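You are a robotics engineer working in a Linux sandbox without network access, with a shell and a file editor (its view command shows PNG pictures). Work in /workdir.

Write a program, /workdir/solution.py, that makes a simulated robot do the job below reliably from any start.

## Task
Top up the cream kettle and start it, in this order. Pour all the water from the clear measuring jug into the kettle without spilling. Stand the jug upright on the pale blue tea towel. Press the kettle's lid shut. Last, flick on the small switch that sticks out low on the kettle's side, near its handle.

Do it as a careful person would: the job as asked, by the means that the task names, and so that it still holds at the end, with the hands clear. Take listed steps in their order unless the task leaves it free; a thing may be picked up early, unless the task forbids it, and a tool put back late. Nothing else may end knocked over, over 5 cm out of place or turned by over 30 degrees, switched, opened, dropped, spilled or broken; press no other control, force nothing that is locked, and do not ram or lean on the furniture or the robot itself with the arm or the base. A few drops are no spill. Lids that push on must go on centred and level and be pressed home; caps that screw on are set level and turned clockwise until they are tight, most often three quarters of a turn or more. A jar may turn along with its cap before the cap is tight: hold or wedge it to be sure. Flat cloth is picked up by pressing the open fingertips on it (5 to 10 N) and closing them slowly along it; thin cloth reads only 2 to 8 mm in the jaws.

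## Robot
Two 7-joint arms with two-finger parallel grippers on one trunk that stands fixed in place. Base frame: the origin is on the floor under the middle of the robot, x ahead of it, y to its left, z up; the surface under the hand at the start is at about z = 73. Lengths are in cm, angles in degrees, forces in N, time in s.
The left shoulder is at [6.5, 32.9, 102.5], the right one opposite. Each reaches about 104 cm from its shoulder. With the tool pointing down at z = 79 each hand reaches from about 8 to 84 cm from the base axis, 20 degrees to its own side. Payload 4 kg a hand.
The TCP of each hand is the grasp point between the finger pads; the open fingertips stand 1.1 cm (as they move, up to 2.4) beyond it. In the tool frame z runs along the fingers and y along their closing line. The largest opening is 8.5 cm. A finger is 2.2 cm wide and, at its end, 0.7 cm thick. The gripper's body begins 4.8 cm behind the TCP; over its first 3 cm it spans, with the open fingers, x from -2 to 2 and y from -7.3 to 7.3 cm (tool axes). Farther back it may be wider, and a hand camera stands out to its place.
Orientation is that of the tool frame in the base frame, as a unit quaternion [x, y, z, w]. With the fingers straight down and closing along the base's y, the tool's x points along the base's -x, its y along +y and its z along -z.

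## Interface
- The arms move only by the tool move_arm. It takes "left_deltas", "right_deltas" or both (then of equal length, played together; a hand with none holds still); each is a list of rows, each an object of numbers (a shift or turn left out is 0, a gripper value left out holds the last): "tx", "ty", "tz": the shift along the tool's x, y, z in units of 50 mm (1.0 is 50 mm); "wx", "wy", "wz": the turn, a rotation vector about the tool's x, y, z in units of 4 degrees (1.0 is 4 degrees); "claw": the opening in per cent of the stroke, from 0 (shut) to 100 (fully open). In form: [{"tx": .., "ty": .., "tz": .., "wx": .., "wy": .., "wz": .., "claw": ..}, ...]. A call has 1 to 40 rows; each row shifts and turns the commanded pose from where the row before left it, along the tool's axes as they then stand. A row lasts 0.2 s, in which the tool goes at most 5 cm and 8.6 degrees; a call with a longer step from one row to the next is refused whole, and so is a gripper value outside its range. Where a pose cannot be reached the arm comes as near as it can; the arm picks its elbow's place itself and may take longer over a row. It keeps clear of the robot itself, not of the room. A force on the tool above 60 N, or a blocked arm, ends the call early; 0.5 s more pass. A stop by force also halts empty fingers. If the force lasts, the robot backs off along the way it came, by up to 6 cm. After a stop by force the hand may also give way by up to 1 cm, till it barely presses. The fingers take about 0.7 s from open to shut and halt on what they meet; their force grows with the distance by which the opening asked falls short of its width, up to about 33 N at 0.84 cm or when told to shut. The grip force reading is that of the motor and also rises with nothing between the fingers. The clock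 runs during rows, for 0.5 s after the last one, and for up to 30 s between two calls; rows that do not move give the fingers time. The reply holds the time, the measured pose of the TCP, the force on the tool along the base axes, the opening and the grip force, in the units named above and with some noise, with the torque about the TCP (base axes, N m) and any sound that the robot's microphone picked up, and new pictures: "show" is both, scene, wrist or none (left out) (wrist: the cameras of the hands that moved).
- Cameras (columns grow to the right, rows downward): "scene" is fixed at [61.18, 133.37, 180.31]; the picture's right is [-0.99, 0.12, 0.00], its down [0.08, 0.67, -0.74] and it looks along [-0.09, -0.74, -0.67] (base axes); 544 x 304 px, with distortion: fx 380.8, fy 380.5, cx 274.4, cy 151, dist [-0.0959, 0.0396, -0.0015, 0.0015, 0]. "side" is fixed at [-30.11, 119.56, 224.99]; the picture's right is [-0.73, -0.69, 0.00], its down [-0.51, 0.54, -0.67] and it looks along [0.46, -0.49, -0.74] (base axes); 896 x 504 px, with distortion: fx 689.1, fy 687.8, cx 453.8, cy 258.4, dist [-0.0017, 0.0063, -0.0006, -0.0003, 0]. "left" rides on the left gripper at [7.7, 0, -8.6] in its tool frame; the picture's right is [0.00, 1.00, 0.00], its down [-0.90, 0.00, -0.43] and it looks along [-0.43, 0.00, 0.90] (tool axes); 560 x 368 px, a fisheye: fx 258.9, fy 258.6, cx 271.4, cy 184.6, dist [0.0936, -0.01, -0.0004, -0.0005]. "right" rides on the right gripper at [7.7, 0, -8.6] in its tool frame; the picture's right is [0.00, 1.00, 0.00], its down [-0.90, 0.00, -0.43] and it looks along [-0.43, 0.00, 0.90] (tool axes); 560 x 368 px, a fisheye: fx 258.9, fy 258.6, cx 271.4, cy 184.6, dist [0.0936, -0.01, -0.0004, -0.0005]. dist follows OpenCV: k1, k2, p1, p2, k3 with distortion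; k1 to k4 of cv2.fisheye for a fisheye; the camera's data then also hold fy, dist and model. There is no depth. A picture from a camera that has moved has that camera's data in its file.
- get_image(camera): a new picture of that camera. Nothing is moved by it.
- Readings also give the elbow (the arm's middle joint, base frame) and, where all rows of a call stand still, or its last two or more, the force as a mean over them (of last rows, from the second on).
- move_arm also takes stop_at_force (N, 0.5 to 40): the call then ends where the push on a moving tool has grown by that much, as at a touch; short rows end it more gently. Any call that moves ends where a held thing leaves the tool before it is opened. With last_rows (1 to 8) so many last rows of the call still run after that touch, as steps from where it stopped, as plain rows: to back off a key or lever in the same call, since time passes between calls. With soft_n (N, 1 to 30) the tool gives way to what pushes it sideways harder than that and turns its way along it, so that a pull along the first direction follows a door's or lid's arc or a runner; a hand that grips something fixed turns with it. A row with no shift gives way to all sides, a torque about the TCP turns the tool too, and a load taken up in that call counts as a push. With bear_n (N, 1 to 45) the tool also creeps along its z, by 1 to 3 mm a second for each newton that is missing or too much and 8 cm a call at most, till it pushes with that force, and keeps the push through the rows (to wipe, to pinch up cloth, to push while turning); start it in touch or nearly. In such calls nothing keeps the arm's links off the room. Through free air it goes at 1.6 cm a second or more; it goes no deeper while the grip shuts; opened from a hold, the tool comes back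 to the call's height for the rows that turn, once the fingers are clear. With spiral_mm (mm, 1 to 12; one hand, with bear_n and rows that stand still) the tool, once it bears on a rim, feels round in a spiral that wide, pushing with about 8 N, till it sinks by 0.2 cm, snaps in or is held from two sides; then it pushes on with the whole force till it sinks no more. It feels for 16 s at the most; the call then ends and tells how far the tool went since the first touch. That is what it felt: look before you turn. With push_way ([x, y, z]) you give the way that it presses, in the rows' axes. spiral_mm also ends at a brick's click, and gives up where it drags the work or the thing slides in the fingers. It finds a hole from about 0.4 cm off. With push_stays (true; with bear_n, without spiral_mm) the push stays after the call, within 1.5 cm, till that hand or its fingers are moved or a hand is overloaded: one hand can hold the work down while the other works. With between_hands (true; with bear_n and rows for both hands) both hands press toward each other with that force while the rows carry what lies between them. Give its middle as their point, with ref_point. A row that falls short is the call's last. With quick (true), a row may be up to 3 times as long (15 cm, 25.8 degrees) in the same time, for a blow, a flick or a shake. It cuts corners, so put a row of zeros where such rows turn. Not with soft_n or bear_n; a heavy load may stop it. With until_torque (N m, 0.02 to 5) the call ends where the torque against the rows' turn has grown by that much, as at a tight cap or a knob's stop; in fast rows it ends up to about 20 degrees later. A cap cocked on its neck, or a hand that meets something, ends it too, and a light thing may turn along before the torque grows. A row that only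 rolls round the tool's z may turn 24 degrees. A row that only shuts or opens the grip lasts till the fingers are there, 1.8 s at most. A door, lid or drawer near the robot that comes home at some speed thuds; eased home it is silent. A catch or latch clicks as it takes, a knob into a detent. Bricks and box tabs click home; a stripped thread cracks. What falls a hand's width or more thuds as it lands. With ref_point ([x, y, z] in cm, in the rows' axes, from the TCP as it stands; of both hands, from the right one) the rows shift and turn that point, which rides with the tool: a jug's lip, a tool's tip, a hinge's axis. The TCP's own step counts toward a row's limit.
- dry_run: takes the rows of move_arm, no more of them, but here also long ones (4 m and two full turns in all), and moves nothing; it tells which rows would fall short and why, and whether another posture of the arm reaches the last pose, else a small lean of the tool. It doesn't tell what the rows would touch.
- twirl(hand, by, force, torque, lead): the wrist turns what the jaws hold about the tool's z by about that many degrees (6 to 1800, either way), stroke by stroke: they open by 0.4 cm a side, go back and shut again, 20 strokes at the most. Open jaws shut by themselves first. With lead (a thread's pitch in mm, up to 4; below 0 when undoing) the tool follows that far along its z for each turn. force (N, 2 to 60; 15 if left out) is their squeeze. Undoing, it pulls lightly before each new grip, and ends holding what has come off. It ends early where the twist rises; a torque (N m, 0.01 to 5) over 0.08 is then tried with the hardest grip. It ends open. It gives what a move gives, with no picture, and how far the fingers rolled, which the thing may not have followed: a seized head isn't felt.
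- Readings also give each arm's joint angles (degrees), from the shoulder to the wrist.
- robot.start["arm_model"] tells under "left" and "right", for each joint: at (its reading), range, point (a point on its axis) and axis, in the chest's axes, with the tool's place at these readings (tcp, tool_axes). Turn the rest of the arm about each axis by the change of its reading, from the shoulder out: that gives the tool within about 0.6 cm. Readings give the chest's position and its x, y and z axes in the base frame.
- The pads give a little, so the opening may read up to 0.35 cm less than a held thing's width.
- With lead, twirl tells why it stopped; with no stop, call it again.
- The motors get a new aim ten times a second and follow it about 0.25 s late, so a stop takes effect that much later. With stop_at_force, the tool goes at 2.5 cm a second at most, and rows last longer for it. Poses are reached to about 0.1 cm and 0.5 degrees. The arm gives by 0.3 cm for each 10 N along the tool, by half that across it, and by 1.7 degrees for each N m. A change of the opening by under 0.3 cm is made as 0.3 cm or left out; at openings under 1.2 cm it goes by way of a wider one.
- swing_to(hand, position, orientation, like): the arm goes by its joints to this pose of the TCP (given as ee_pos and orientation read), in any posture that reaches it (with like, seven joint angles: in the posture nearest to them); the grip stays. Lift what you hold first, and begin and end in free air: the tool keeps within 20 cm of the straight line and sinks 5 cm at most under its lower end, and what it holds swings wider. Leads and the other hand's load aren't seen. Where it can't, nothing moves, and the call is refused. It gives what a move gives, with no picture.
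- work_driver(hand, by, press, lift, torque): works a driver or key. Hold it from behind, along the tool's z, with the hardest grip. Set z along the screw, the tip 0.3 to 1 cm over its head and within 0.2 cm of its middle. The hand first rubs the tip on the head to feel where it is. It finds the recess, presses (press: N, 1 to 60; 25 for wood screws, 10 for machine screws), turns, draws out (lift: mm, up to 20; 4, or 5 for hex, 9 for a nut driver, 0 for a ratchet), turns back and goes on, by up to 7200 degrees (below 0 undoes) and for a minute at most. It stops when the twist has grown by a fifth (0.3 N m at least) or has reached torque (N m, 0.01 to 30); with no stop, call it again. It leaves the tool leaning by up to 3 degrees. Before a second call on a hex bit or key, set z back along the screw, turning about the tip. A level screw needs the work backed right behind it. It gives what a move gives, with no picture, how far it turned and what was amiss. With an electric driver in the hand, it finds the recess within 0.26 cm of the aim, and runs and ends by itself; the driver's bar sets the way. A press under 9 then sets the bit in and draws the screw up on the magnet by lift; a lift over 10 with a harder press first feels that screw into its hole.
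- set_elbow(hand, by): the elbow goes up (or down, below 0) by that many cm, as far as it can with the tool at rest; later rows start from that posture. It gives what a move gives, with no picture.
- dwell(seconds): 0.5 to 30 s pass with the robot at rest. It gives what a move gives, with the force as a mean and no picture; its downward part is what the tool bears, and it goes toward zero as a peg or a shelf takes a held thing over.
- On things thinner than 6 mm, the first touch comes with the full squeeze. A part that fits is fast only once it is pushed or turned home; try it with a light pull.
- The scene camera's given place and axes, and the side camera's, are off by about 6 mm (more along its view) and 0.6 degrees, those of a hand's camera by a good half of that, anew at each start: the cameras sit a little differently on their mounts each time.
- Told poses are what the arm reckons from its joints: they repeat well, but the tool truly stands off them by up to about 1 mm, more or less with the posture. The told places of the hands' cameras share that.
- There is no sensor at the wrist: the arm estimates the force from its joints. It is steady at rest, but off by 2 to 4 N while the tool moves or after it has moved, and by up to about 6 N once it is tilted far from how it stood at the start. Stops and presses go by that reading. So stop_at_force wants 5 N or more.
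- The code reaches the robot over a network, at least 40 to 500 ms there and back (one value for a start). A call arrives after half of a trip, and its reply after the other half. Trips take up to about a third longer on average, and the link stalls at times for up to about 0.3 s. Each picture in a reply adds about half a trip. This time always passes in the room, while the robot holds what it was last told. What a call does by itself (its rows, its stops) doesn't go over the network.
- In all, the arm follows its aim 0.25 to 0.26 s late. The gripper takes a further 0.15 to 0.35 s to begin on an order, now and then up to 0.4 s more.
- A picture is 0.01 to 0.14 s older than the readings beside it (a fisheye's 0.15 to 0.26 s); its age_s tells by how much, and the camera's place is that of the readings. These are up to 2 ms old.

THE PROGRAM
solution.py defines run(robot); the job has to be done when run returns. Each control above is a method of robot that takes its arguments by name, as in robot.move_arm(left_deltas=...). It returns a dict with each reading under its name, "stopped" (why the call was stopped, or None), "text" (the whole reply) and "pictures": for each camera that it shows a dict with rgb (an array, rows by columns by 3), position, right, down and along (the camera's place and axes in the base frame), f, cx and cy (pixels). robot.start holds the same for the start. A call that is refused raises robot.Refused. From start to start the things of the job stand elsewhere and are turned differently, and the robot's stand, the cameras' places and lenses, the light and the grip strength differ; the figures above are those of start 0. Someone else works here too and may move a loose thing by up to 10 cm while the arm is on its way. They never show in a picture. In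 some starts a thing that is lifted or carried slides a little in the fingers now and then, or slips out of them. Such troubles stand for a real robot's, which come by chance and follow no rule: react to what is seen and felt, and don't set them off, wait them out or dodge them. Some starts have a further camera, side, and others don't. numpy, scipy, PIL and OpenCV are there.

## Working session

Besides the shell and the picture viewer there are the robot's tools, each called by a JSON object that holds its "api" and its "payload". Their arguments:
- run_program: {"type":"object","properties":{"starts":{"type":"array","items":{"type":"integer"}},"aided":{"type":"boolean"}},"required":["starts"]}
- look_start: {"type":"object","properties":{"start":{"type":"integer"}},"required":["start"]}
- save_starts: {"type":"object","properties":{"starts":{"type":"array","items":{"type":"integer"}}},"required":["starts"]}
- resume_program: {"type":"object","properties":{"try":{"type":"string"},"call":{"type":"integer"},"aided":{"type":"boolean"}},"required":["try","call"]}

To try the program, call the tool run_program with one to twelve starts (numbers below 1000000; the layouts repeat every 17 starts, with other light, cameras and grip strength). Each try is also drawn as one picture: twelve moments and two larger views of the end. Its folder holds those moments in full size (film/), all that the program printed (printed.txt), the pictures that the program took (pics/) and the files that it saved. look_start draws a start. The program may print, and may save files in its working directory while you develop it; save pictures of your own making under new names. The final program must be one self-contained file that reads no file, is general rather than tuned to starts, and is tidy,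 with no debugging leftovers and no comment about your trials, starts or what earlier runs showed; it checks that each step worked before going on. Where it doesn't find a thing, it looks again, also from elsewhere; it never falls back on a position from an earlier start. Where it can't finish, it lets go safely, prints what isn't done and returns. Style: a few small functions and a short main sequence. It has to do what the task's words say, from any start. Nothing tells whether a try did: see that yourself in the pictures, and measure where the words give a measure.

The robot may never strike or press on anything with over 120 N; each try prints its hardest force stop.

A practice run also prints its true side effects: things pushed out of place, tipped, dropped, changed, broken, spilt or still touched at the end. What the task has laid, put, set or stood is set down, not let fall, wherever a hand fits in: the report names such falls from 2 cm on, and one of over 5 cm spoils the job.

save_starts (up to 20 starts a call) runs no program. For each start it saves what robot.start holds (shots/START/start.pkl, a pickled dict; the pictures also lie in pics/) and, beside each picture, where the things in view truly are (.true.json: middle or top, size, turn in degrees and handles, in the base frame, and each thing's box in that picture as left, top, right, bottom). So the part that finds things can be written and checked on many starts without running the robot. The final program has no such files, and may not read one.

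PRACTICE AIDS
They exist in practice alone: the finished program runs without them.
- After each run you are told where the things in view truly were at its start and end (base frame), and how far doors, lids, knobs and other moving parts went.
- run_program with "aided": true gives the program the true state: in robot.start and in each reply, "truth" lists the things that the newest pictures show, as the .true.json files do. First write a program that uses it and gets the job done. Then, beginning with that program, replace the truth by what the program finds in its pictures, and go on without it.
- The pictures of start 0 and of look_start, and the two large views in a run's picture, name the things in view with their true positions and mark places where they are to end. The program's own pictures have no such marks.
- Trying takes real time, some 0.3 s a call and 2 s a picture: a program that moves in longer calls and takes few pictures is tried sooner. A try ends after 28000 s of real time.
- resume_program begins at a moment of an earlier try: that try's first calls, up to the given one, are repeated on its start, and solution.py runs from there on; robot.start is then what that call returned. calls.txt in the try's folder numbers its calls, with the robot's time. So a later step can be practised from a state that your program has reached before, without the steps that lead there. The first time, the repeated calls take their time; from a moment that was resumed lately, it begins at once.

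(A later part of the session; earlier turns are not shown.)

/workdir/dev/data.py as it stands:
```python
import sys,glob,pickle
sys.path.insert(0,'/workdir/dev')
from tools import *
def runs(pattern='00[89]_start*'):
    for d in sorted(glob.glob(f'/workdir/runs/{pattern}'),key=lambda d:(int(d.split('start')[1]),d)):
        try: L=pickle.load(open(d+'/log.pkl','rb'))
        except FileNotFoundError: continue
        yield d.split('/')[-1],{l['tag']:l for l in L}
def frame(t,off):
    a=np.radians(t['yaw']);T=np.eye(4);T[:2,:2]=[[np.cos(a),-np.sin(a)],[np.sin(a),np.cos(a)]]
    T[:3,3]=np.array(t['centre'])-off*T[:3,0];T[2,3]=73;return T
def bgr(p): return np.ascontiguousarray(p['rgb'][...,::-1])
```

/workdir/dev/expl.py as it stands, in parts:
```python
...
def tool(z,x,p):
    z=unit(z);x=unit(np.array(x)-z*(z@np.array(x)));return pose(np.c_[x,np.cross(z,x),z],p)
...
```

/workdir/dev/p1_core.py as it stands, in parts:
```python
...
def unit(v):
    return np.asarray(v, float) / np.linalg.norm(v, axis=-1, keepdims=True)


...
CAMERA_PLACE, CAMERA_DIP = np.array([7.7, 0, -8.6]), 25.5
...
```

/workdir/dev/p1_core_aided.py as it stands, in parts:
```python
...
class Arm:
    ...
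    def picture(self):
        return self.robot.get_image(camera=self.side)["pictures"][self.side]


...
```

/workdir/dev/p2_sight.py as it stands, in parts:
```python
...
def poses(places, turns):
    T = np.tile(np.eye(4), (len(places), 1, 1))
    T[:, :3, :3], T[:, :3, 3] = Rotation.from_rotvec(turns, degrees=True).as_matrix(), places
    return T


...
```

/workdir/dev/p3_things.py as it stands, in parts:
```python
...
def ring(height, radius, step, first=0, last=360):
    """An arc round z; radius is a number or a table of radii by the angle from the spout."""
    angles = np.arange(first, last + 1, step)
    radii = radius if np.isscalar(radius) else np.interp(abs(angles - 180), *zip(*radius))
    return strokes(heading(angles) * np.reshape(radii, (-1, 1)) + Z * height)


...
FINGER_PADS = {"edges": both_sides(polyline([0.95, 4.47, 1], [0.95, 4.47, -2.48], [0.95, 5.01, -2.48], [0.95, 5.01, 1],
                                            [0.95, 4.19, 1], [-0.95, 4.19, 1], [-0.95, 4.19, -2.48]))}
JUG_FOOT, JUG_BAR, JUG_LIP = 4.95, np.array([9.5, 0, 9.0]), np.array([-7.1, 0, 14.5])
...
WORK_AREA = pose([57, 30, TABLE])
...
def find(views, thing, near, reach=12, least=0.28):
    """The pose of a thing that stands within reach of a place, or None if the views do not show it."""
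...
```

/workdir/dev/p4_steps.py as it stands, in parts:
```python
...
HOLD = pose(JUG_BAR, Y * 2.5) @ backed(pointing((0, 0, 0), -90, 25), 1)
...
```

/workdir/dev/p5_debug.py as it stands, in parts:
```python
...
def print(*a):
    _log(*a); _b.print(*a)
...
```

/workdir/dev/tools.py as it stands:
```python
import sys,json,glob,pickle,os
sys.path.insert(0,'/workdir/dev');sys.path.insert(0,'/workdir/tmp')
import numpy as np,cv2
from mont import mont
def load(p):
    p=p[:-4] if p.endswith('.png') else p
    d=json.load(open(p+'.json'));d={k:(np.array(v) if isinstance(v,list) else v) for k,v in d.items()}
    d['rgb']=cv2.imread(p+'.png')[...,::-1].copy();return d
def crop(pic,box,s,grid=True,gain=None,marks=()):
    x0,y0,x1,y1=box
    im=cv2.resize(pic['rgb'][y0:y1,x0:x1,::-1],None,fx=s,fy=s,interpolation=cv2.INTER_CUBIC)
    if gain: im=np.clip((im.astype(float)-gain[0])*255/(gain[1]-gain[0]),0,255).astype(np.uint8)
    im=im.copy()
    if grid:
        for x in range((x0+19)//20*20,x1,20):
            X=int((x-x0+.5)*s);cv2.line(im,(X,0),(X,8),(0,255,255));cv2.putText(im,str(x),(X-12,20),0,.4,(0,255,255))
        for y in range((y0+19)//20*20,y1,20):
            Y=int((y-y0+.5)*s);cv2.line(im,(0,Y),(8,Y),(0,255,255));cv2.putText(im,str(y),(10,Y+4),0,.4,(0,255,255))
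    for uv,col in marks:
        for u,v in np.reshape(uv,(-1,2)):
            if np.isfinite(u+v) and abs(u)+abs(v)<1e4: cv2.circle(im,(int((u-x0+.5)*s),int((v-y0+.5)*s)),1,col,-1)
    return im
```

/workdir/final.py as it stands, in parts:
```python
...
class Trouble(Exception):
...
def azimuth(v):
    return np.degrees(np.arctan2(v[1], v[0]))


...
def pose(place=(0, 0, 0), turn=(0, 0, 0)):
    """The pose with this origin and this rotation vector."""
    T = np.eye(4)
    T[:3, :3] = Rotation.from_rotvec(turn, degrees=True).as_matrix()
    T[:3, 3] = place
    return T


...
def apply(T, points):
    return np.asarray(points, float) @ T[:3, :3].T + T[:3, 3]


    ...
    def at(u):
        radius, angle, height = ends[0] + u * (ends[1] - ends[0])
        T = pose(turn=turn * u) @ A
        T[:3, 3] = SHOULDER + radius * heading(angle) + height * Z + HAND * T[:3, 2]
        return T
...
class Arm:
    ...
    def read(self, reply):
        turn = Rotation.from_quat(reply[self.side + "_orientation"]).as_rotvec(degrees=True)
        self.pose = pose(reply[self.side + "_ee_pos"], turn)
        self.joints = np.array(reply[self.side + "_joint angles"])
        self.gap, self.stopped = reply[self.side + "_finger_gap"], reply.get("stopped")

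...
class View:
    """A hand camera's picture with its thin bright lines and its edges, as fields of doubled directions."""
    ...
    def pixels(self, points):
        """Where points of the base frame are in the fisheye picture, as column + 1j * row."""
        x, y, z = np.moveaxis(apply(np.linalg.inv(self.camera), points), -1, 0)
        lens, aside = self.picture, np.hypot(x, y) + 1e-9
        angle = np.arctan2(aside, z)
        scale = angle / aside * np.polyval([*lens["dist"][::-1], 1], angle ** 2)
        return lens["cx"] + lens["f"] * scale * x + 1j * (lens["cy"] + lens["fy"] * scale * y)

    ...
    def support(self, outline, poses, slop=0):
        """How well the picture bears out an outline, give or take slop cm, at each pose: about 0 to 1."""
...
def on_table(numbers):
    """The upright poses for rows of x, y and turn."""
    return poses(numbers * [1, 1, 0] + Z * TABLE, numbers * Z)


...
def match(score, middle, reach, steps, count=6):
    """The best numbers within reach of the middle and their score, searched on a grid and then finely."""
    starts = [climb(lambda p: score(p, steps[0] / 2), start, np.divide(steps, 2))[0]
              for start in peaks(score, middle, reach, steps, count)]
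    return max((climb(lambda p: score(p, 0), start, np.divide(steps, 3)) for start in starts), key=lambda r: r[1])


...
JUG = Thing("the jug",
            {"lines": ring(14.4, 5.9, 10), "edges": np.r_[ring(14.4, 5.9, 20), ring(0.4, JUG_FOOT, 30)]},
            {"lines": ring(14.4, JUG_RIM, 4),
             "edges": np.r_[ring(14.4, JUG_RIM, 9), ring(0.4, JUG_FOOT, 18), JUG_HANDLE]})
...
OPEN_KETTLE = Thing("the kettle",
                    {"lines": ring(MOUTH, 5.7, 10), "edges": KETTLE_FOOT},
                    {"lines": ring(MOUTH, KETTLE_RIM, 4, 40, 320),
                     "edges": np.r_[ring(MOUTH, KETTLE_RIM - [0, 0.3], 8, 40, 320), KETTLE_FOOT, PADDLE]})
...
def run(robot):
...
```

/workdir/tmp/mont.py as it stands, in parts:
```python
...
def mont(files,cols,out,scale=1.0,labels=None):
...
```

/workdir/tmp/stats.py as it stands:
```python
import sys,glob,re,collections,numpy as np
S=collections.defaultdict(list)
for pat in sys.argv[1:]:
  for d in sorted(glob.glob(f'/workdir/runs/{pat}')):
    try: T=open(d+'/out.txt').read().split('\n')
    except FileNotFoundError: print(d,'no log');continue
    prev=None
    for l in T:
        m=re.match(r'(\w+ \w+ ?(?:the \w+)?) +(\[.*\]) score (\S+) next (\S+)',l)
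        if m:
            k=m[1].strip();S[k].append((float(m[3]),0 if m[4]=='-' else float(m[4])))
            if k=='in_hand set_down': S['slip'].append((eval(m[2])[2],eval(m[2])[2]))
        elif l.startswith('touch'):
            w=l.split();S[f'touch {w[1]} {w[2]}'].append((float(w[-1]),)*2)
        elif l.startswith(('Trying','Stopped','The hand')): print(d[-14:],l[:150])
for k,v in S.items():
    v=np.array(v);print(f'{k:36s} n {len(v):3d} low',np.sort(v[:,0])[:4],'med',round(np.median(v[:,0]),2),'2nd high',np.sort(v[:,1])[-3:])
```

```bash
cd /workdir && python3 tmp/stats.py '012_*'; for d in runs/012_*; do echo $d; grep -v swing $d/out.txt | grep -E "calibrate|survey|approach|turn_jug|carry|switch_on|shut_lid" | cut -c1-150; done
```

```text
find calibrate the kettle            n   6 low [0.54 0.55 0.55 0.55] med 0.55 2nd high [0.22 0.23 0.23]
tilt calibrate                       n   6 low [0.61 0.62 0.62 0.65] med 0.64 2nd high [0. 0. 0.]
find survey the jug                  n   6 low [0.24 0.34 0.38 0.43] med 0.4 2nd high [0.17 0.18 0.18]
find survey the kettle               n   6 low [0.38 0.42 0.43 0.5 ] med 0.46 2nd high [0.05 0.05 0.1 ]
find approach the jug                n  22 low [0.37 0.4  0.43 0.44] med 0.52 2nd high [0.31 0.35 0.35]
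find turn_jug the jug                n   5 low [0.41 0.48 0.49 0.52] med 0.49 2nd high [0.23 0.25 0.26]
find carry_to_kettle the kettle      n   6 low [0.57 0.57 0.58 0.62] med 0.6 2nd high [0.   0.2  0.23]
in_hand pour                         n   6 low [0.4  0.43 0.46 0.47] med 0.46 2nd high [0. 0. 0.]
find_towel stand_on_towel            n   6 low [0.83 0.83 0.85 0.86] med 0.86 2nd high [0. 0. 0.]
in_hand set_down                     n   6 low [0.35 0.43 0.43 0.43] med 0.43 2nd high [0. 0. 0.]
slip                                 n   6 low [-0.42  1.25  3.21  5.88] med 4.54 2nd high [ 5.88  9.   15.92]
touch 6 True                         n   6 low [1.44 1.59 1.63 1.75] med 1.69 2nd high [1.75 1.77 1.83]
find stand_on_towel the jug          n   6 low [0.42 0.46 0.55 0.56] med 0.56 2nd high [0.15 0.17 0.2 ]
find shut_lid the kettle             n  12 low [0.54 0.55 0.58 0.59] med 0.64 2nd high [0.35 0.36 0.38]
touch 10 True                        n   6 low [1.89 1.89 1.9  1.9 ] med 1.9 2nd high [1.9  1.91 2.07]
find switch_on the kettle            n   6 low [0.39 0.4  0.43 0.44] med 0.44 2nd high [0.23 0.24 0.3 ]
touch 8 False                        n   5 low [0.16 0.18 0.19 0.2 ] med 0.19 2nd high [0.19 0.2  0.22]
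touch 8 True                         n   1 low [0.36] med 0.36 2nd high [0.36]
runs/012_start1706
find calibrate the kettle [77.47, 53.05, -90.5] score 0.62 next 0.22 cpu 1.3
tilt calibrate  [0.16, 0.11, -0.58, 0.61] score 0.68 next - skew [0.68, -0.36, 0.04, 0.0, 0.11, 0.24]
find survey the jug [55.21, 61.01, 118.5] score 0.51 next 0.18 cpu 4.3
find survey the kettle [76.85, 53.68, -90.67] score 0.42 next 0.1 cpu 4.7
find approach the jug [55.33, 61.1, 118.38] score 0.62 next 0.35 cpu 0.9
find approach the jug [55.36, 61.02, 118.5] score 0.48 next 0.22 cpu 0.8
find turn_jug the jug [55.29, 61.11, 108.25] score 0.54 next 0.23 cpu 0.9
find approach the jug [55.28, 61.09, 108.37] score 0.64 next 0.35 cpu 0.8
find approach the jug [55.33, 61.02, 110.79] score 0.6 next 0.18 cpu 0.9
find carry_to_kettle the kettle [76.97, 53.57, -90.33] score 0.58 next 0.2 cpu 0.7
find shut_lid the kettle [76.96, 53.7, -90.63] score 0.75 next 0.36 cpu 0.8
find shut_lid the kettle [76.89, 53.69, -90.83] score 0.59 next 0.21 cpu 0.7
find switch_on the kettle [77.0, 53.69, -90.17] score 0.5 next 0.21 cpu 0.9
runs/012_start1707
find calibrate the kettle [72.08, 52.8, -89.67] score 0.55 next 0.23 cpu 1.3
tilt calibrate  [-0.33, 0.57, 0.02, 0.99] score 0.62 next - skew [0.64, 0.16, -0.19, -0.18, 0.58, -0.29]
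find survey the jug [32.68, 51.16, 2.92] score 0.34 next 0.15 cpu 4.9
find survey the kettle [72.12, 53.79, -90.58] score 0.43 next 0.04 cpu 4.4
find approach the jug [32.64, 51.13, 3.42] score 0.49 next 0.21 cpu 0.8
find approach the jug [32.46, 51.11, 3.46] score 0.46 next - cpu 1.2
find turn_jug the jug [32.52, 51.11, 52.75] score 0.48 next 0.18 cpu 0.8
find approach the jug [32.6, 50.85, 53.79] score 0.43 next 0.2 cpu 1.0
find approach the jug [32.48, 50.9, 50.29] score 0.37 next 0.14 cpu 0.9
find carry_to_kettle the kettle [72.27, 53.7, -88.63] score 0.57 next - cpu 0.7
find shut_lid the kettle [72.06, 53.89, -90.38] score 0.67 next 0.3 cpu 0.8
find shut_lid the kettle [72.13, 53.95, -90.25] score 0.55 next 0.3 cpu 0.6
find switch_on the kettle [72.16, 53.92, -89.92] score 0.39 next 0.3 cpu 0.8
runs/012_start1712
find calibrate the kettle [72.03, 53.51, -89.83] score 0.57 next 0.22 cpu 1.5
tilt calibrate  [0.07, 0.27, -0.18, 0.18] score 0.67 next - skew [0.09, -0.01, -0.08, 0.22, 0.27, -0.14]
find survey the jug [42.43, 49.17, -173.67] score 0.43 next 0.17 cpu 4.2
find survey the kettle [71.73, 53.64, -90.83] score 0.5 next 0.02 cpu 4.4
find approach the jug [42.58, 49.21, -173.29] score 0.57 next 0.3 cpu 0.8
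find approach the jug [42.53, 49.2, -173.46] score 0.53 next 0.22 cpu 0.9
find turn_jug the jug [42.58, 49.24, 86.96] score 0.49 next 0.25 cpu 0.9
find approach the jug [42.61, 49.25, 87.25] score 0.55 next 0.26 cpu 0.7
find approach the jug [42.64, 49.25, 88.96] score 0.63 next 0.23 cpu 0.8
find carry_to_kettle the kettle [71.76, 53.54, -91.5] score 0.63 next - cpu 0.8
find shut_lid the kettle [71.86, 53.72, -90.42] score 0.73 next 0.35 cpu 0.8
find shut_lid the kettle [71.89, 53.77, -90.38] score 0.62 next 0.35 cpu 0.6
find switch_on the kettle [71.91, 53.76, -89.92] score 0.48 next 0.23 cpu 0.7
runs/012_start1714
find calibrate the kettle [67.25, 53.71, -90.08] score 0.55 next 0.22 cpu 1.5
tilt calibrate  [0.11, -0.04, -0.22, 0.07] score 0.61 next - skew [0.29, -0.12, -0.31, 0.06, -0.04, 0.09]
find survey the jug [46.64, 51.93, -133.0] score 0.38 next 0.14 cpu 4.4
find survey the kettle [66.95, 53.82, -90.17] score 0.54 next 0.05 cpu 4.4
find approach the jug [46.57, 51.95, -132.33] score 0.46 next 0.14 cpu 0.8
find approach the jug [46.59, 51.93, -133.67] score 0.4 next 0.17 cpu 0.7
find turn_jug the jug [46.72, 51.94, 88.38] score 0.41 next 0.17 cpu 0.9
find approach the jug [46.76, 51.9, 88.88] score 0.48 next 0.3 cpu 0.7
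find approach the jug [46.75, 51.83, 88.96] score 0.52 next 0.16 cpu 0.8
find carry_to_kettle the kettle [66.87, 53.7, -93.17] score 0.57 next - cpu 0.8
find shut_lid the kettle [67.03, 53.82, -90.04] score 0.72 next 0.3 cpu 0.8
find shut_lid the kettle [67.05, 53.8, -89.96] score 0.58 next 0.3 cpu 0.6
find switch_on the kettle [67.09, 53.89, -89.88] score 0.44 next 0.2 cpu 0.7
runs/012_start1715
find calibrate the kettle [72.53, 58.37, -89.58] score 0.54 next 0.23 cpu 1.4
tilt calibrate  [-0.01, 0.32, -0.55, 0.32] score 0.65 next - skew [0.41, -0.31, -0.3, 0.12, 0.32, -0.14]
find survey the jug [52.01, 49.96, 98.25] score 0.5 next 0.18 cpu 4.9
find survey the kettle [71.93, 58.77, -90.75] score 0.38 next 0.05 cpu 4.4
find approach the jug [52.01, 49.9, 98.12] score 0.59 next 0.29 cpu 0.7
find approach the jug [51.95, 49.97, 98.04] score 0.57 next 0.23 cpu 0.9
find turn_jug the jug [51.94, 49.94, 87.96] score 0.52 next 0.26 cpu 0.7
find approach the jug [51.97, 49.92, 87.88] score 0.65 next 0.31 cpu 0.7
find approach the jug [52.01, 49.85, 90.96] score 0.51 next 0.2 cpu 0.9
find carry_to_kettle the kettle [72.2, 58.7, -91.54] score 0.62 next 0.23 cpu 0.8
find shut_lid the kettle [71.96, 58.82, -90.54] score 0.74 next 0.38 cpu 0.8
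find shut_lid the kettle [72.04, 58.82, -90.71] score 0.62 next 0.22 cpu 0.6
find switch_on the kettle [72.29, 58.37, -93.04] score 0.43 next 0.24 cpu 0.8
runs/012_start1716
find calibrate the kettle [66.97, 53.54, -90.0] score 0.55 next 0.21 cpu 1.3
tilt calibrate  [0.12, 0.07, 0.09, 0.21] score 0.62 next - skew [0.3, 0.2, -0.45, 0.07, 0.07, 0.11]
find survey the jug [30.27, 57.16, 96.92] score 0.24 next 0.15 cpu 5.3
find survey the kettle [66.98, 53.68, -90.58] score 0.53 next 0.04 cpu 4.5
find approach the jug [30.15, 57.19, 97.17] score 0.44 next 0.19 cpu 0.8
find approach the jug [30.23, 57.21, 96.37] score 0.56 next 0.23 cpu 1.0
find carry_to_kettle the kettle [66.93, 53.56, -88.83] score 0.63 next - cpu 0.8
find shut_lid the kettle [67.04, 53.7, -90.29] score 0.69 next 0.3 cpu 0.8
find shut_lid the kettle [67.05, 53.73, -90.0] score 0.54 next 0.31 cpu 0.6
find switch_on the kettle [66.91, 53.61, -90.83] score 0.4 next 0.21 cpu 0.6
```

```bash
cd /workdir && cat > dev/live.py <<'E'
"""final.py + loaders for the pictures of un-aided runs"""
import sys,re,ast;sys.path.insert(0,'/workdir/dev')
from data import *
exec(open('/workdir/final.py').read())
np.set_printoptions(linewidth=200,suppress=True,precision=2)
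_l=next(runs())[1]['over1'];_v=View(_l['pic'],_l['tool'],np.eye(4));CAM_IN_TOOL=np.linalg.inv(_l['tool'])@_v.camera
def skew_of(run):
    m=re.search(r'skew (\[.*\])',open(f'/workdir/runs/{run}/out.txt').read());p=ast.literal_eval(m[1]);return pose(p[:3],p[3:])
def views_of(run,cam='left',skew=None,count=None):
    V=[];skew=skew_of(run) if skew is None else skew
    for f in sorted(glob.glob(f'/workdir/runs/{run}/pics/*_{cam}.png'))[:count]:
        p=load(f);C=np.eye(4);C[:3]=np.transpose([p[k] for k in('right','down','along','position')])
        v=View(p,C@np.linalg.inv(CAM_IN_TOOL),skew);v.name=f[-12:-4];V.append(v)
    return V
def overlay(v,outline,T,box=None,s=1,gain=None):
    pts=np.concatenate([apply(T,p.mean(1)) for p in outline.values()]);at=v.pixels(pts)
    if box is None: box=(0,0,*v.picture['rgb'].shape[1::-1])
    return crop(v.picture,box,s,False,gain,[(np.c_[at.real,at.imag],(0,0,255))])
def numbers(F): return np.r_[F[:2,3],azimuth(F[:,0])]
TRUE={int(n.split('start')[1]):(frame(L['over1']['last']['measuring jug'],1.5),frame(L['over1']['last']['kettle'],3.2)) for n,L in runs()}
def true_of(run): return TRUE[int(run.split('start')[1])%17]
E
cat > tmp/t4.py <<'E'
import sys;sys.path.insert(0,'/workdir/dev')
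from live import *
for r in sorted(glob.glob('/workdir/runs/012*')):
    r=r.split('/')[-1];V=views_of(r,count=6);J,K=true_of(r)
    print(r,numbers(J),'jug',np.array([match(lambda p,s:v.support(JUG.outline,on_table(p),s),numbers(J),[.3,.3,2],[.3,.3,2],1)[1] for v in V[1:]]),'kettle',np.array([match(lambda p,s:v.support(OPEN_KETTLE.outline,on_table(p),s),numbers(K),[.3,.3,2],[.3,.3,2],1)[1] for v in V[1:]]))
mont([v.picture['rgb'][...,::-1] for v in V[1:]],3,'/workdir/tmp/m.png')
E
python3 tmp/t4.py
```

```text
012_start1706 [ 55.2   61.08 118.  ] jug [0.47 0.42 0.44 0.57 0.6 ] kettle [0.62 0.75 0.68 0.43 0.18]
012_start1707 [32.5 51.   4. ] jug [0.45 0.52 0.29 0.36 0.4 ] kettle [0.55 0.73 0.65 0.48 0.18]
012_start1712 [  42.59   49.16 -174.  ] jug [0.39 0.44 0.44 0.35 0.5 ] kettle [0.57 0.79 0.67 0.59 0.24]
012_start1714 [  46.52   51.9  -133.  ] jug [0.42 0.4  0.37 0.35 0.45] kettle [0.55 0.69 0.62 0.69 0.34]
012_start1715 [51.91 49.81 98.  ] jug [0.45 0.58 0.47 0.49 0.58] kettle [0.55 0.8  0.59 0.43 0.14]
012_start1716 [30.16 57.21 96.  ] jug [0.39 0.29 0.15 0.33 0.32] kettle [0.55 0.71 0.61 0.68 0.34]
```

View /workdir/tmp/m.png

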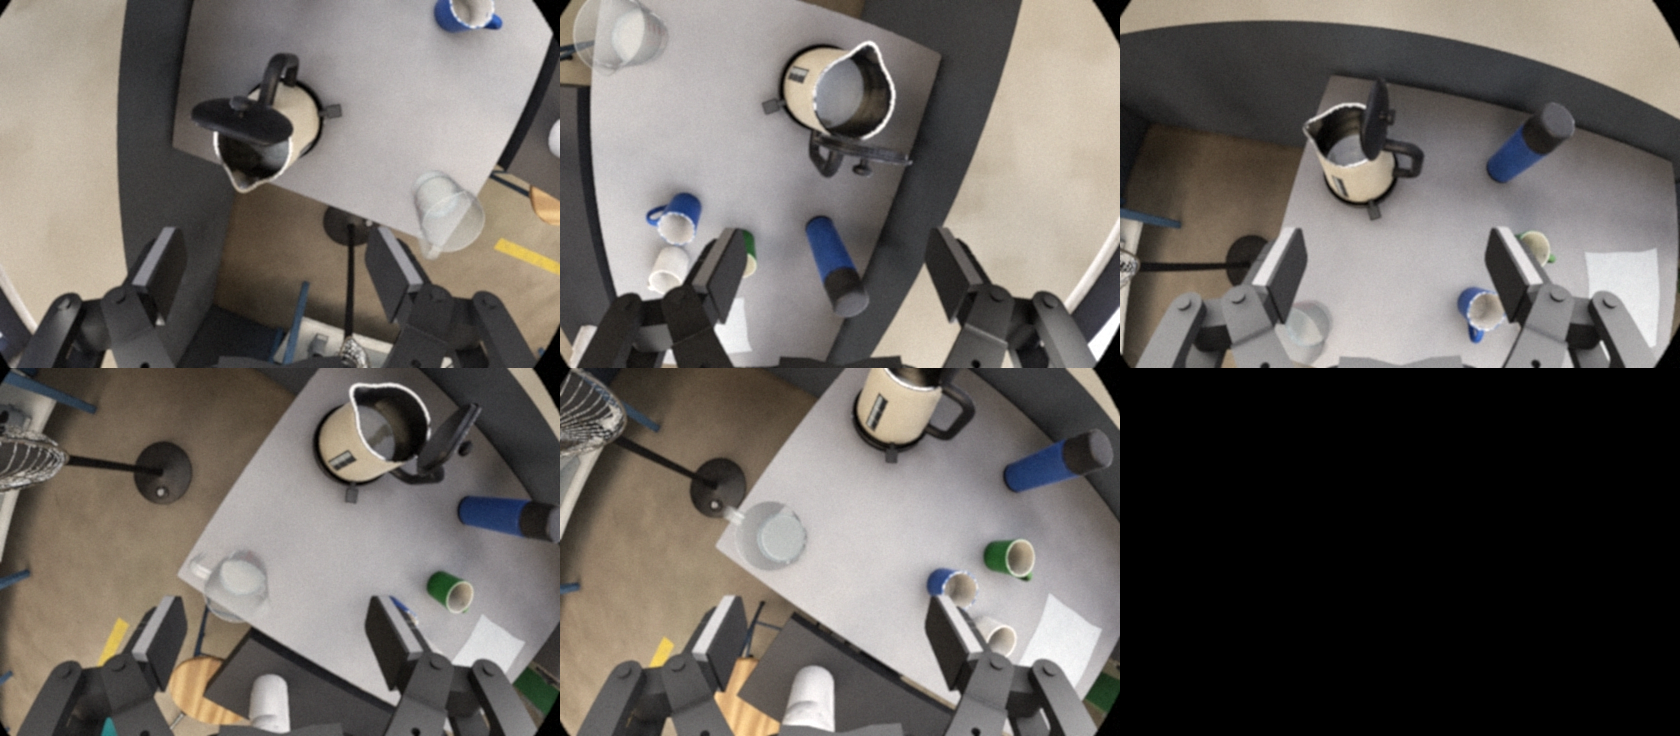

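```bash
cd /workdir && cat > tmp/t4.py <<'E'
import sys;sys.path.insert(0,'/workdir/dev')
from live import *
import live
R=[]
m0=live.match
def m(*a,**k):
    r=m0(*a,**k);R.append(r);return r
live.match=m
for r in sorted(glob.glob('/workdir/runs/012*')):
    r=r.split('/')[-1];V=views_of(r,count=6);J,K=true_of(r)
    for th,T in((JUG,J),(OPEN_KETTLE,K)):
        R.clear();F=find([V[i] for i in(1,2,4,5)],th,WORK_AREA,46,.1)
        print(r,th.name,numbers(F)-numbers(T),np.array(sorted([x[1] for x in R])[::-1]),end=' | ')
    print()
E
python3 tmp/t4.py
```

```text
012_start1706 the jug [ 0.02 -0.07  0.33] [0.5  0.5  0.15 0.12 0.06] | 012_start1706 the kettle [-0.12 -0.16 -0.83] [0.49 0.49 0.49 0.49 0.07] | 
012_start1707 the jug [ 0.17  0.09 -0.42] [0.43 0.13 0.11 0.08 0.  ] | 012_start1707 the kettle [ 0.11 -0.08 -0.67] [0.48 0.48 0.48 0.28 0.06] | 
012_start1712 the jug [-0.13 -0.02  0.5 ] [0.4  0.4  0.15 0.15 0.02] | 012_start1712 the kettle [-0.21 -0.16 -0.58] [0.53 0.53 0.53 0.53 0.01] | 
012_start1714 the jug [ 0.11  0.03 -0.08] [0.39 0.17 0.15 0.14 0.03] | 012_start1714 the kettle [ 0.01 -0.03 -0.42] [0.56 0.56 0.56 0.36 0.05] | 
012_start1715 the jug [0.11 0.1  0.08] [0.52 0.14 0.14 0.13 0.07] | 012_start1715 the kettle [-0.05 -0.07 -0.83] [0.46 0.46 0.46 0.46 0.04] | 
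012_start1716 the jug [ 0.11 -0.05  0.83] [0.32 0.16 0.16 0.16 0.03] | 012_start1716 the kettle [ 0.03 -0.07 -0.5 ] [0.56 0.56 0.56 0.36 0.03] | 
```

```bash
cd /workdir && cat > tmp/t4.py <<'E'
import sys;sys.path.insert(0,'/workdir/dev')
from live import *
n,L=list(runs())[9]
print(n,[(k,'pic' in l and l['pic'] is not None) for k,l in L.items()])
tags=[k for k,l in L.items() if l.get('pic') is not None]
mont([L[k]['pic']['rgb'][...,::-1] for k in tags],5,'/workdir/tmp/m.png',.6,tags)
E
python3 tmp/t4.py
```

```text
009_start9 [('start_scene', True), ('start_right', True), ('start_left', True), ('start_side', True), ('towel', True), ('over1', True), ('over2', True), ('kettle1', True), ('jug0', True), ('jug1', True), ('jug2', True), ('pinch_hi', True), ('pinch_lo', True), ('turned', True)]
```

View /workdir/tmp/m.png

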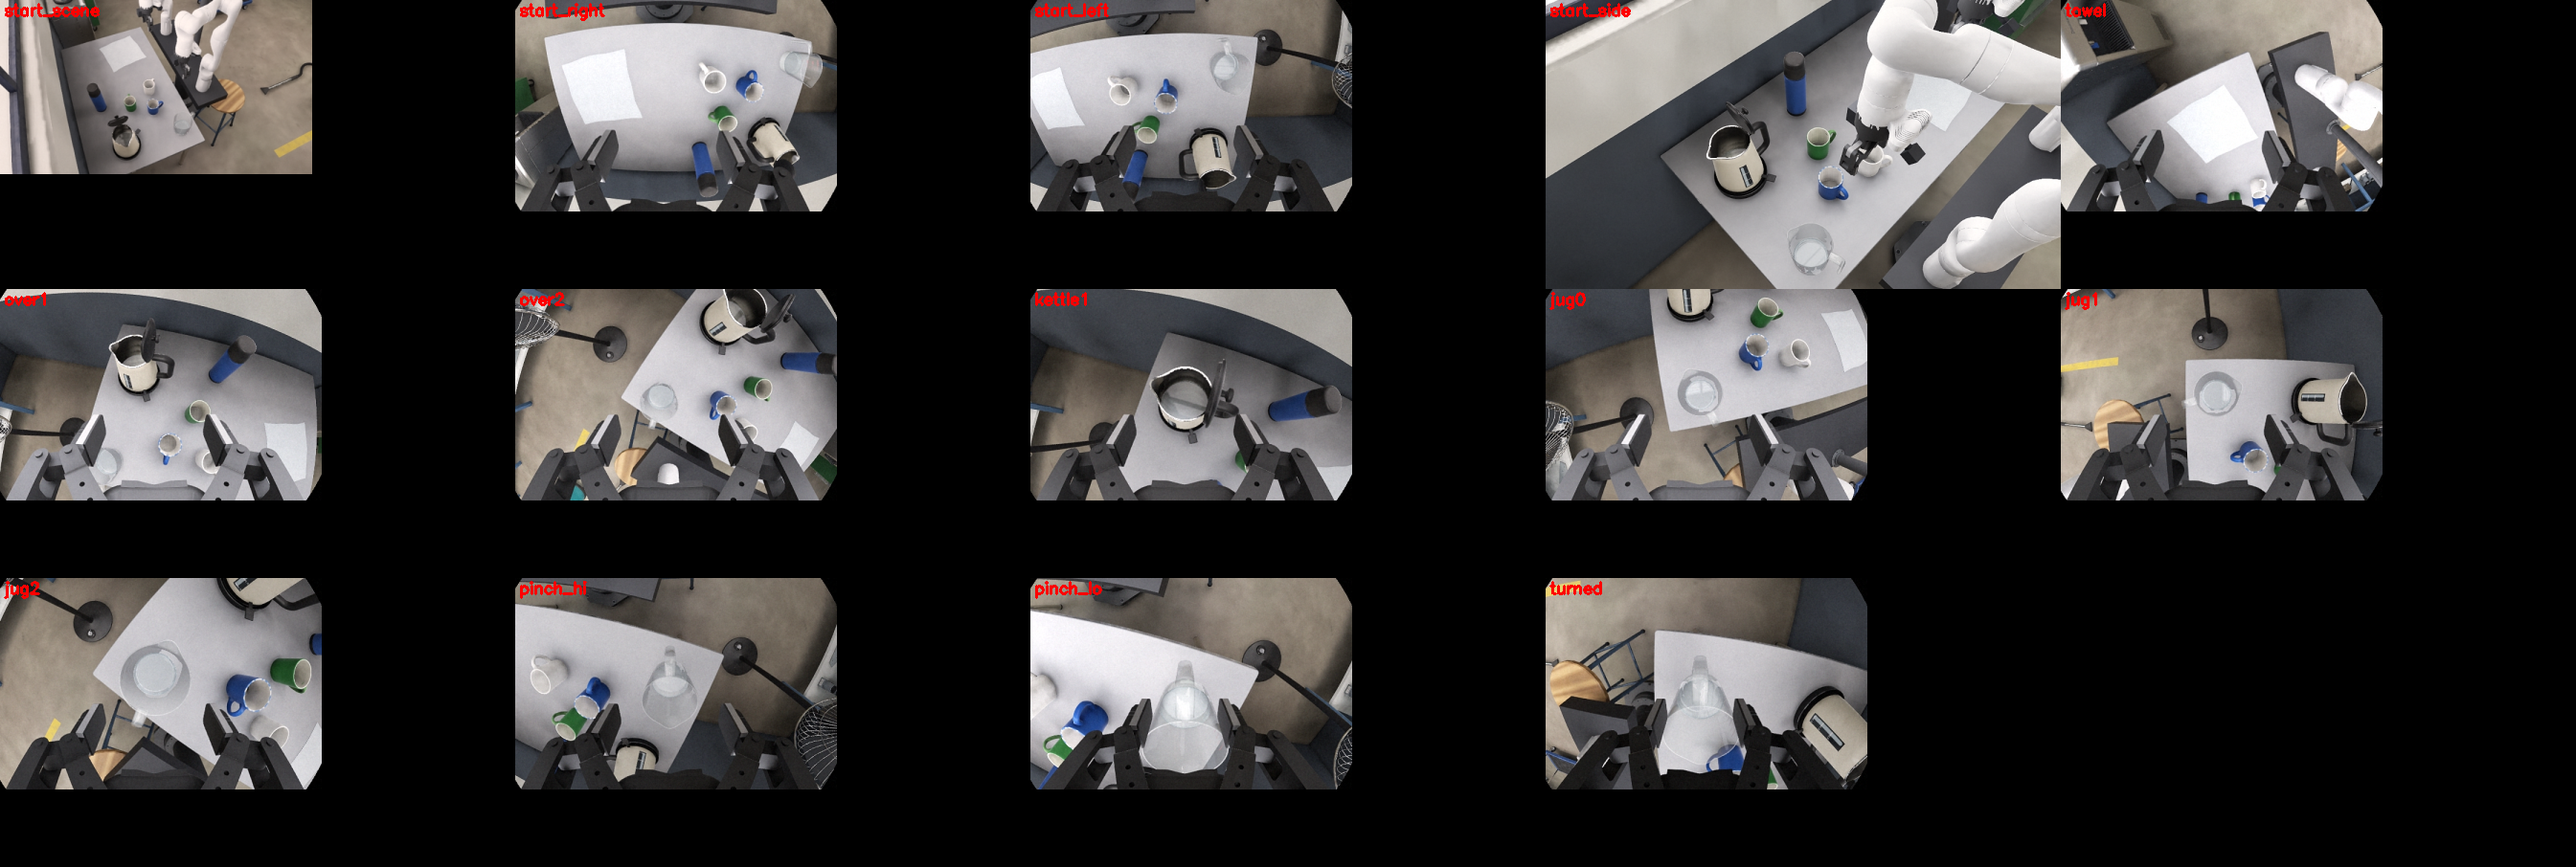

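```bash
cd /workdir && cat > tmp/t4.py <<'E'
import sys;sys.path.insert(0,'/workdir/dev')
from live import *
n,L=list(runs())[11]
tags=[k for k,l in L.items() if l.get('pic') is not None];print(n,tags)
tags=tags[tags.index('jug2')+1:][-15:-5]
mont([L[k]['pic']['rgb'][...,::-1] for k in tags],4,'/workdir/tmp/m.png',.7,tags)
E
python3 tmp/t4.py
```

```text
009_start11 ['start_scene', 'start_right', 'start_left', 'start_side', 'towel', 'over1', 'over2', 'kettle1', 'jug0', 'jug1', 'jug2', 'pinch_hi', 'pinch_lo', 'turned', 'hover', 'ready', 'in', 'shut', 'lifted', 'high', 'look', 'look_scene', 'pour0', 'pour45', 'pour45_scene', 'pour75', 'pour105', 'poured', 'towel2', 'over_towel', 'half', 'low', 'towel3', 'down', 'opened', 'released', 'placed', 'towel4', 'kettle3', 'lid_near', 'kettle4', 'switch_far', 'switch_near', 'switch_on']
```

View /workdir/tmp/m.png

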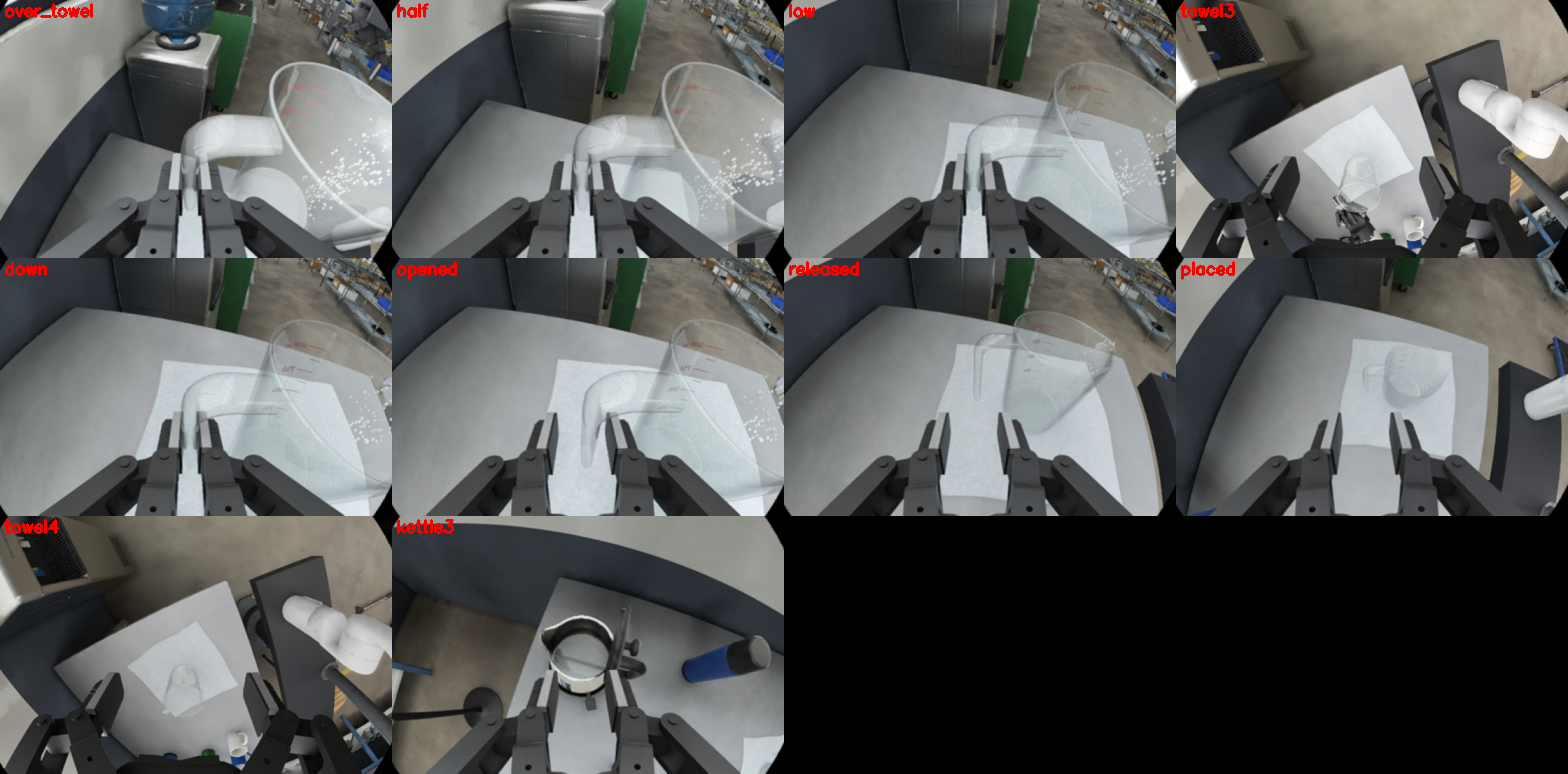

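```bash
cd /workdir && cat > tmp/t4.py <<'E'
import sys;sys.path.insert(0,'/workdir/dev')
from live import *
ims=[]
for i in (11,4):
    n,L=list(runs())[i]
    tags=['look','pour0','pour45','pour75','pour105','poured']
    ims+=[L[k]['pic']['rgb'][...,::-1] for k in tags]
mont(ims,3,'/workdir/tmp/m.png',.9,tags*2)
E
python3 tmp/t4.py
```

```text
(no output)
```

View /workdir/tmp/m.png

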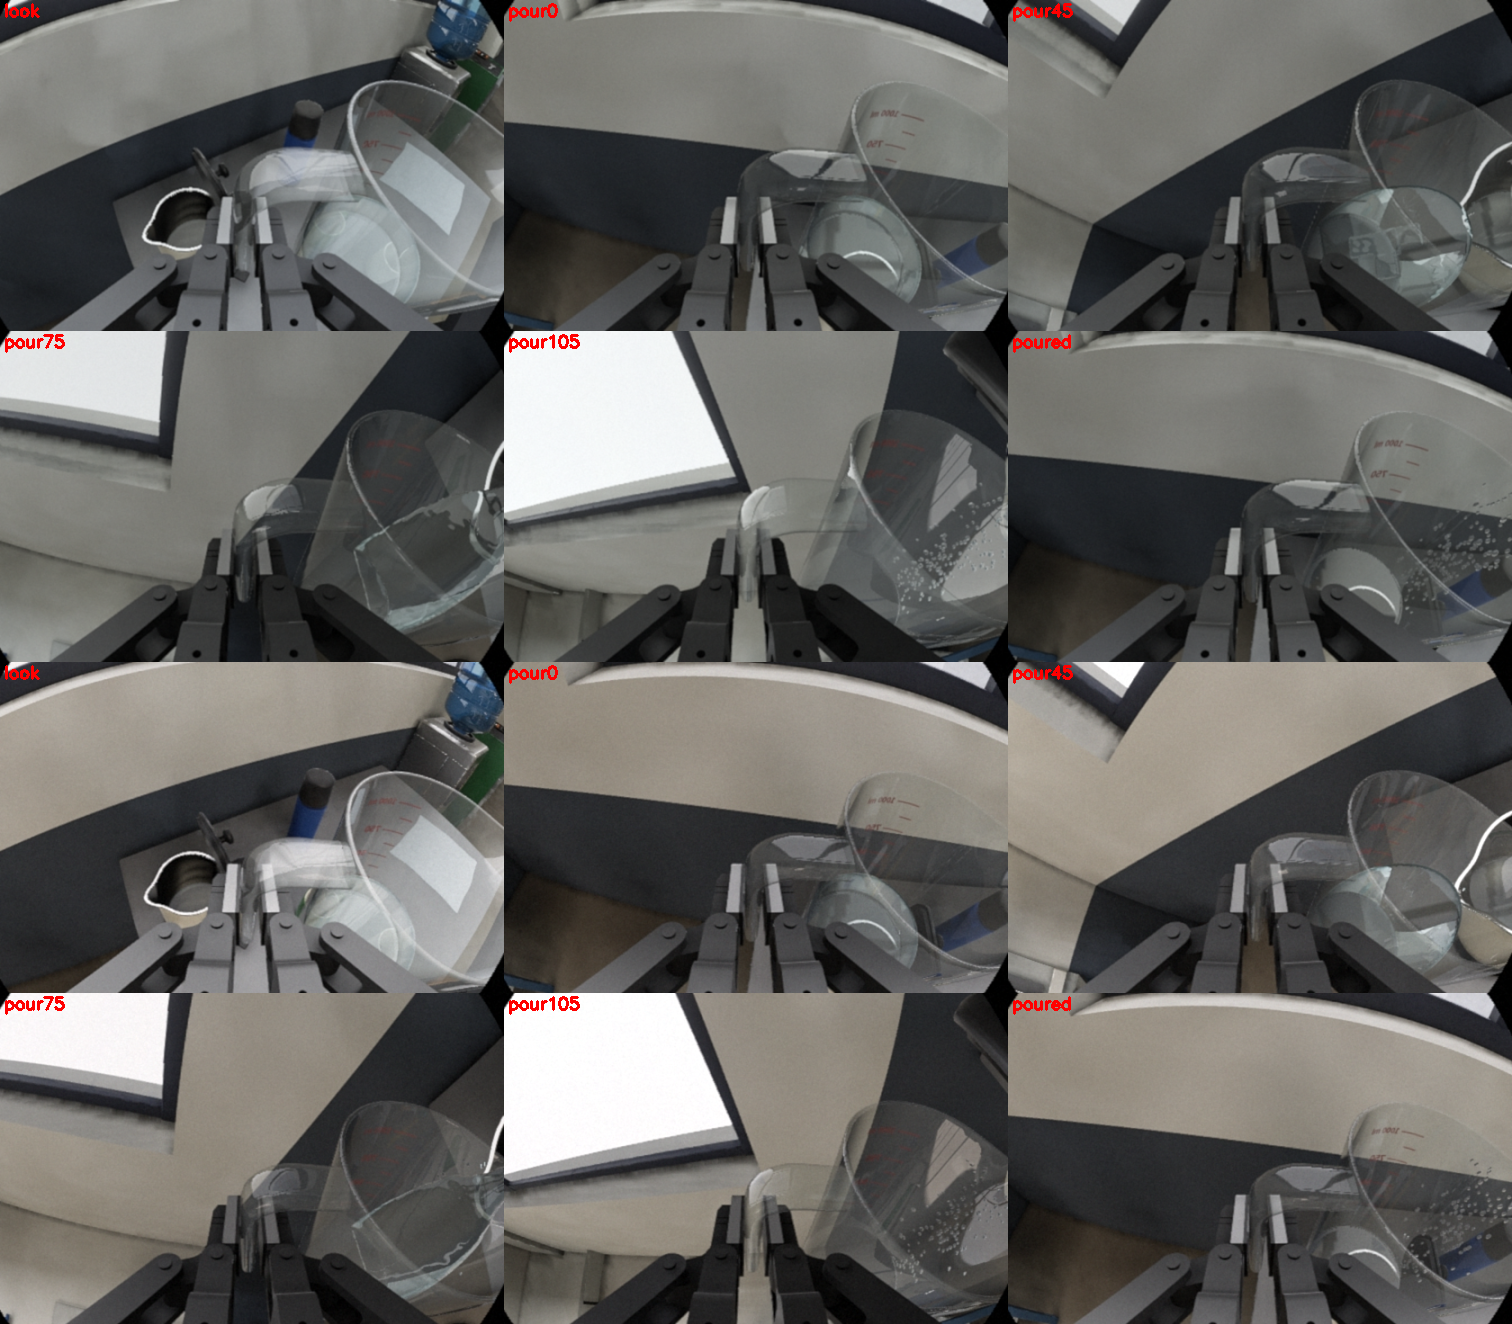

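```bash
cd /workdir && cat > tmp/t4.py <<'E'
import sys;sys.path.insert(0,'/workdir/dev')
from live import *
import matplotlib;matplotlib.use('Agg');import matplotlib.pyplot as plt
def slid(n): return poses(JUG_BAR+n[:,:2]@[Y,Z],n[:,2:]*X)@pose(-JUG_BAR)
def held(v):
    jug=v.tool@np.linalg.inv(HOLD)
    n,s=match(lambda p,slop:v.support(JUG.outline,jug@slid(p),slop),np.array([0,-.8,10]),[1.5,1.8,22],[.3,.3,2])
    return jug@slid(n[None])[0],n,s
H=np.arange(0,10,.1)
def profile(v,J,a=(130,290)):
    return np.array([v.support({'edges':ring(h,4.72+h*.066,5,*a)},J[None])[0] for h in H])
fig,ax=plt.subplots(6,3,figsize=(16,14));ax=ax.ravel()
for i,(n,L) in enumerate(runs()):
    if 'poured' not in L: continue
    for tag,c in(('look','b'),('pour0','c'),('poured','r'),('half','m')):
        v=View(L[tag]['pic'],L[tag]['tool'],np.eye(4))
        if tag=='look':
            ax_=unit([np.cross(CAMERA_PLACE,Y),Y,-CAMERA_PLACE]);vs=[View(L[t]['pic'],L[t]['tool'],np.eye(4)) for t in('over1','over2')]
            sh=lambda p:poses(p[:,:3]@ax_,p[:,3:]*ax_[2])
            sk=sh(match(lambda p,s:np.mean([w.support(FINGER_PADS,w.tool@sh(p),s) for w in vs],0),np.zeros(4),[1.2,1.2,1.6,0],[.12,.12,.4,.6])[0][None])[0]
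        v=View(L[tag]['pic'],L[tag]['tool'],sk);J,p,s=held(v)
        ax[i].plot(H,profile(v,J),c,label=f'{tag} {p[2]:.0f} {s:.2f}')
    ax[i].legend(fontsize=7);ax[i].set_title(n);ax[i].set_ylim(-.3,.9)
plt.tight_layout();plt.savefig('/workdir/tmp/m.png',dpi=90)
E
python3 tmp/t4.py
```

```text
Traceback (most recent call last):
  File "/workdir/tmp/t4.py", line 3, in <module>
    import matplotlib;matplotlib.use('Agg');import matplotlib.pyplot as plt
    ^^^^^^^^^^^^^^^^^
ModuleNotFoundError: No module named 'matplotlib'
```

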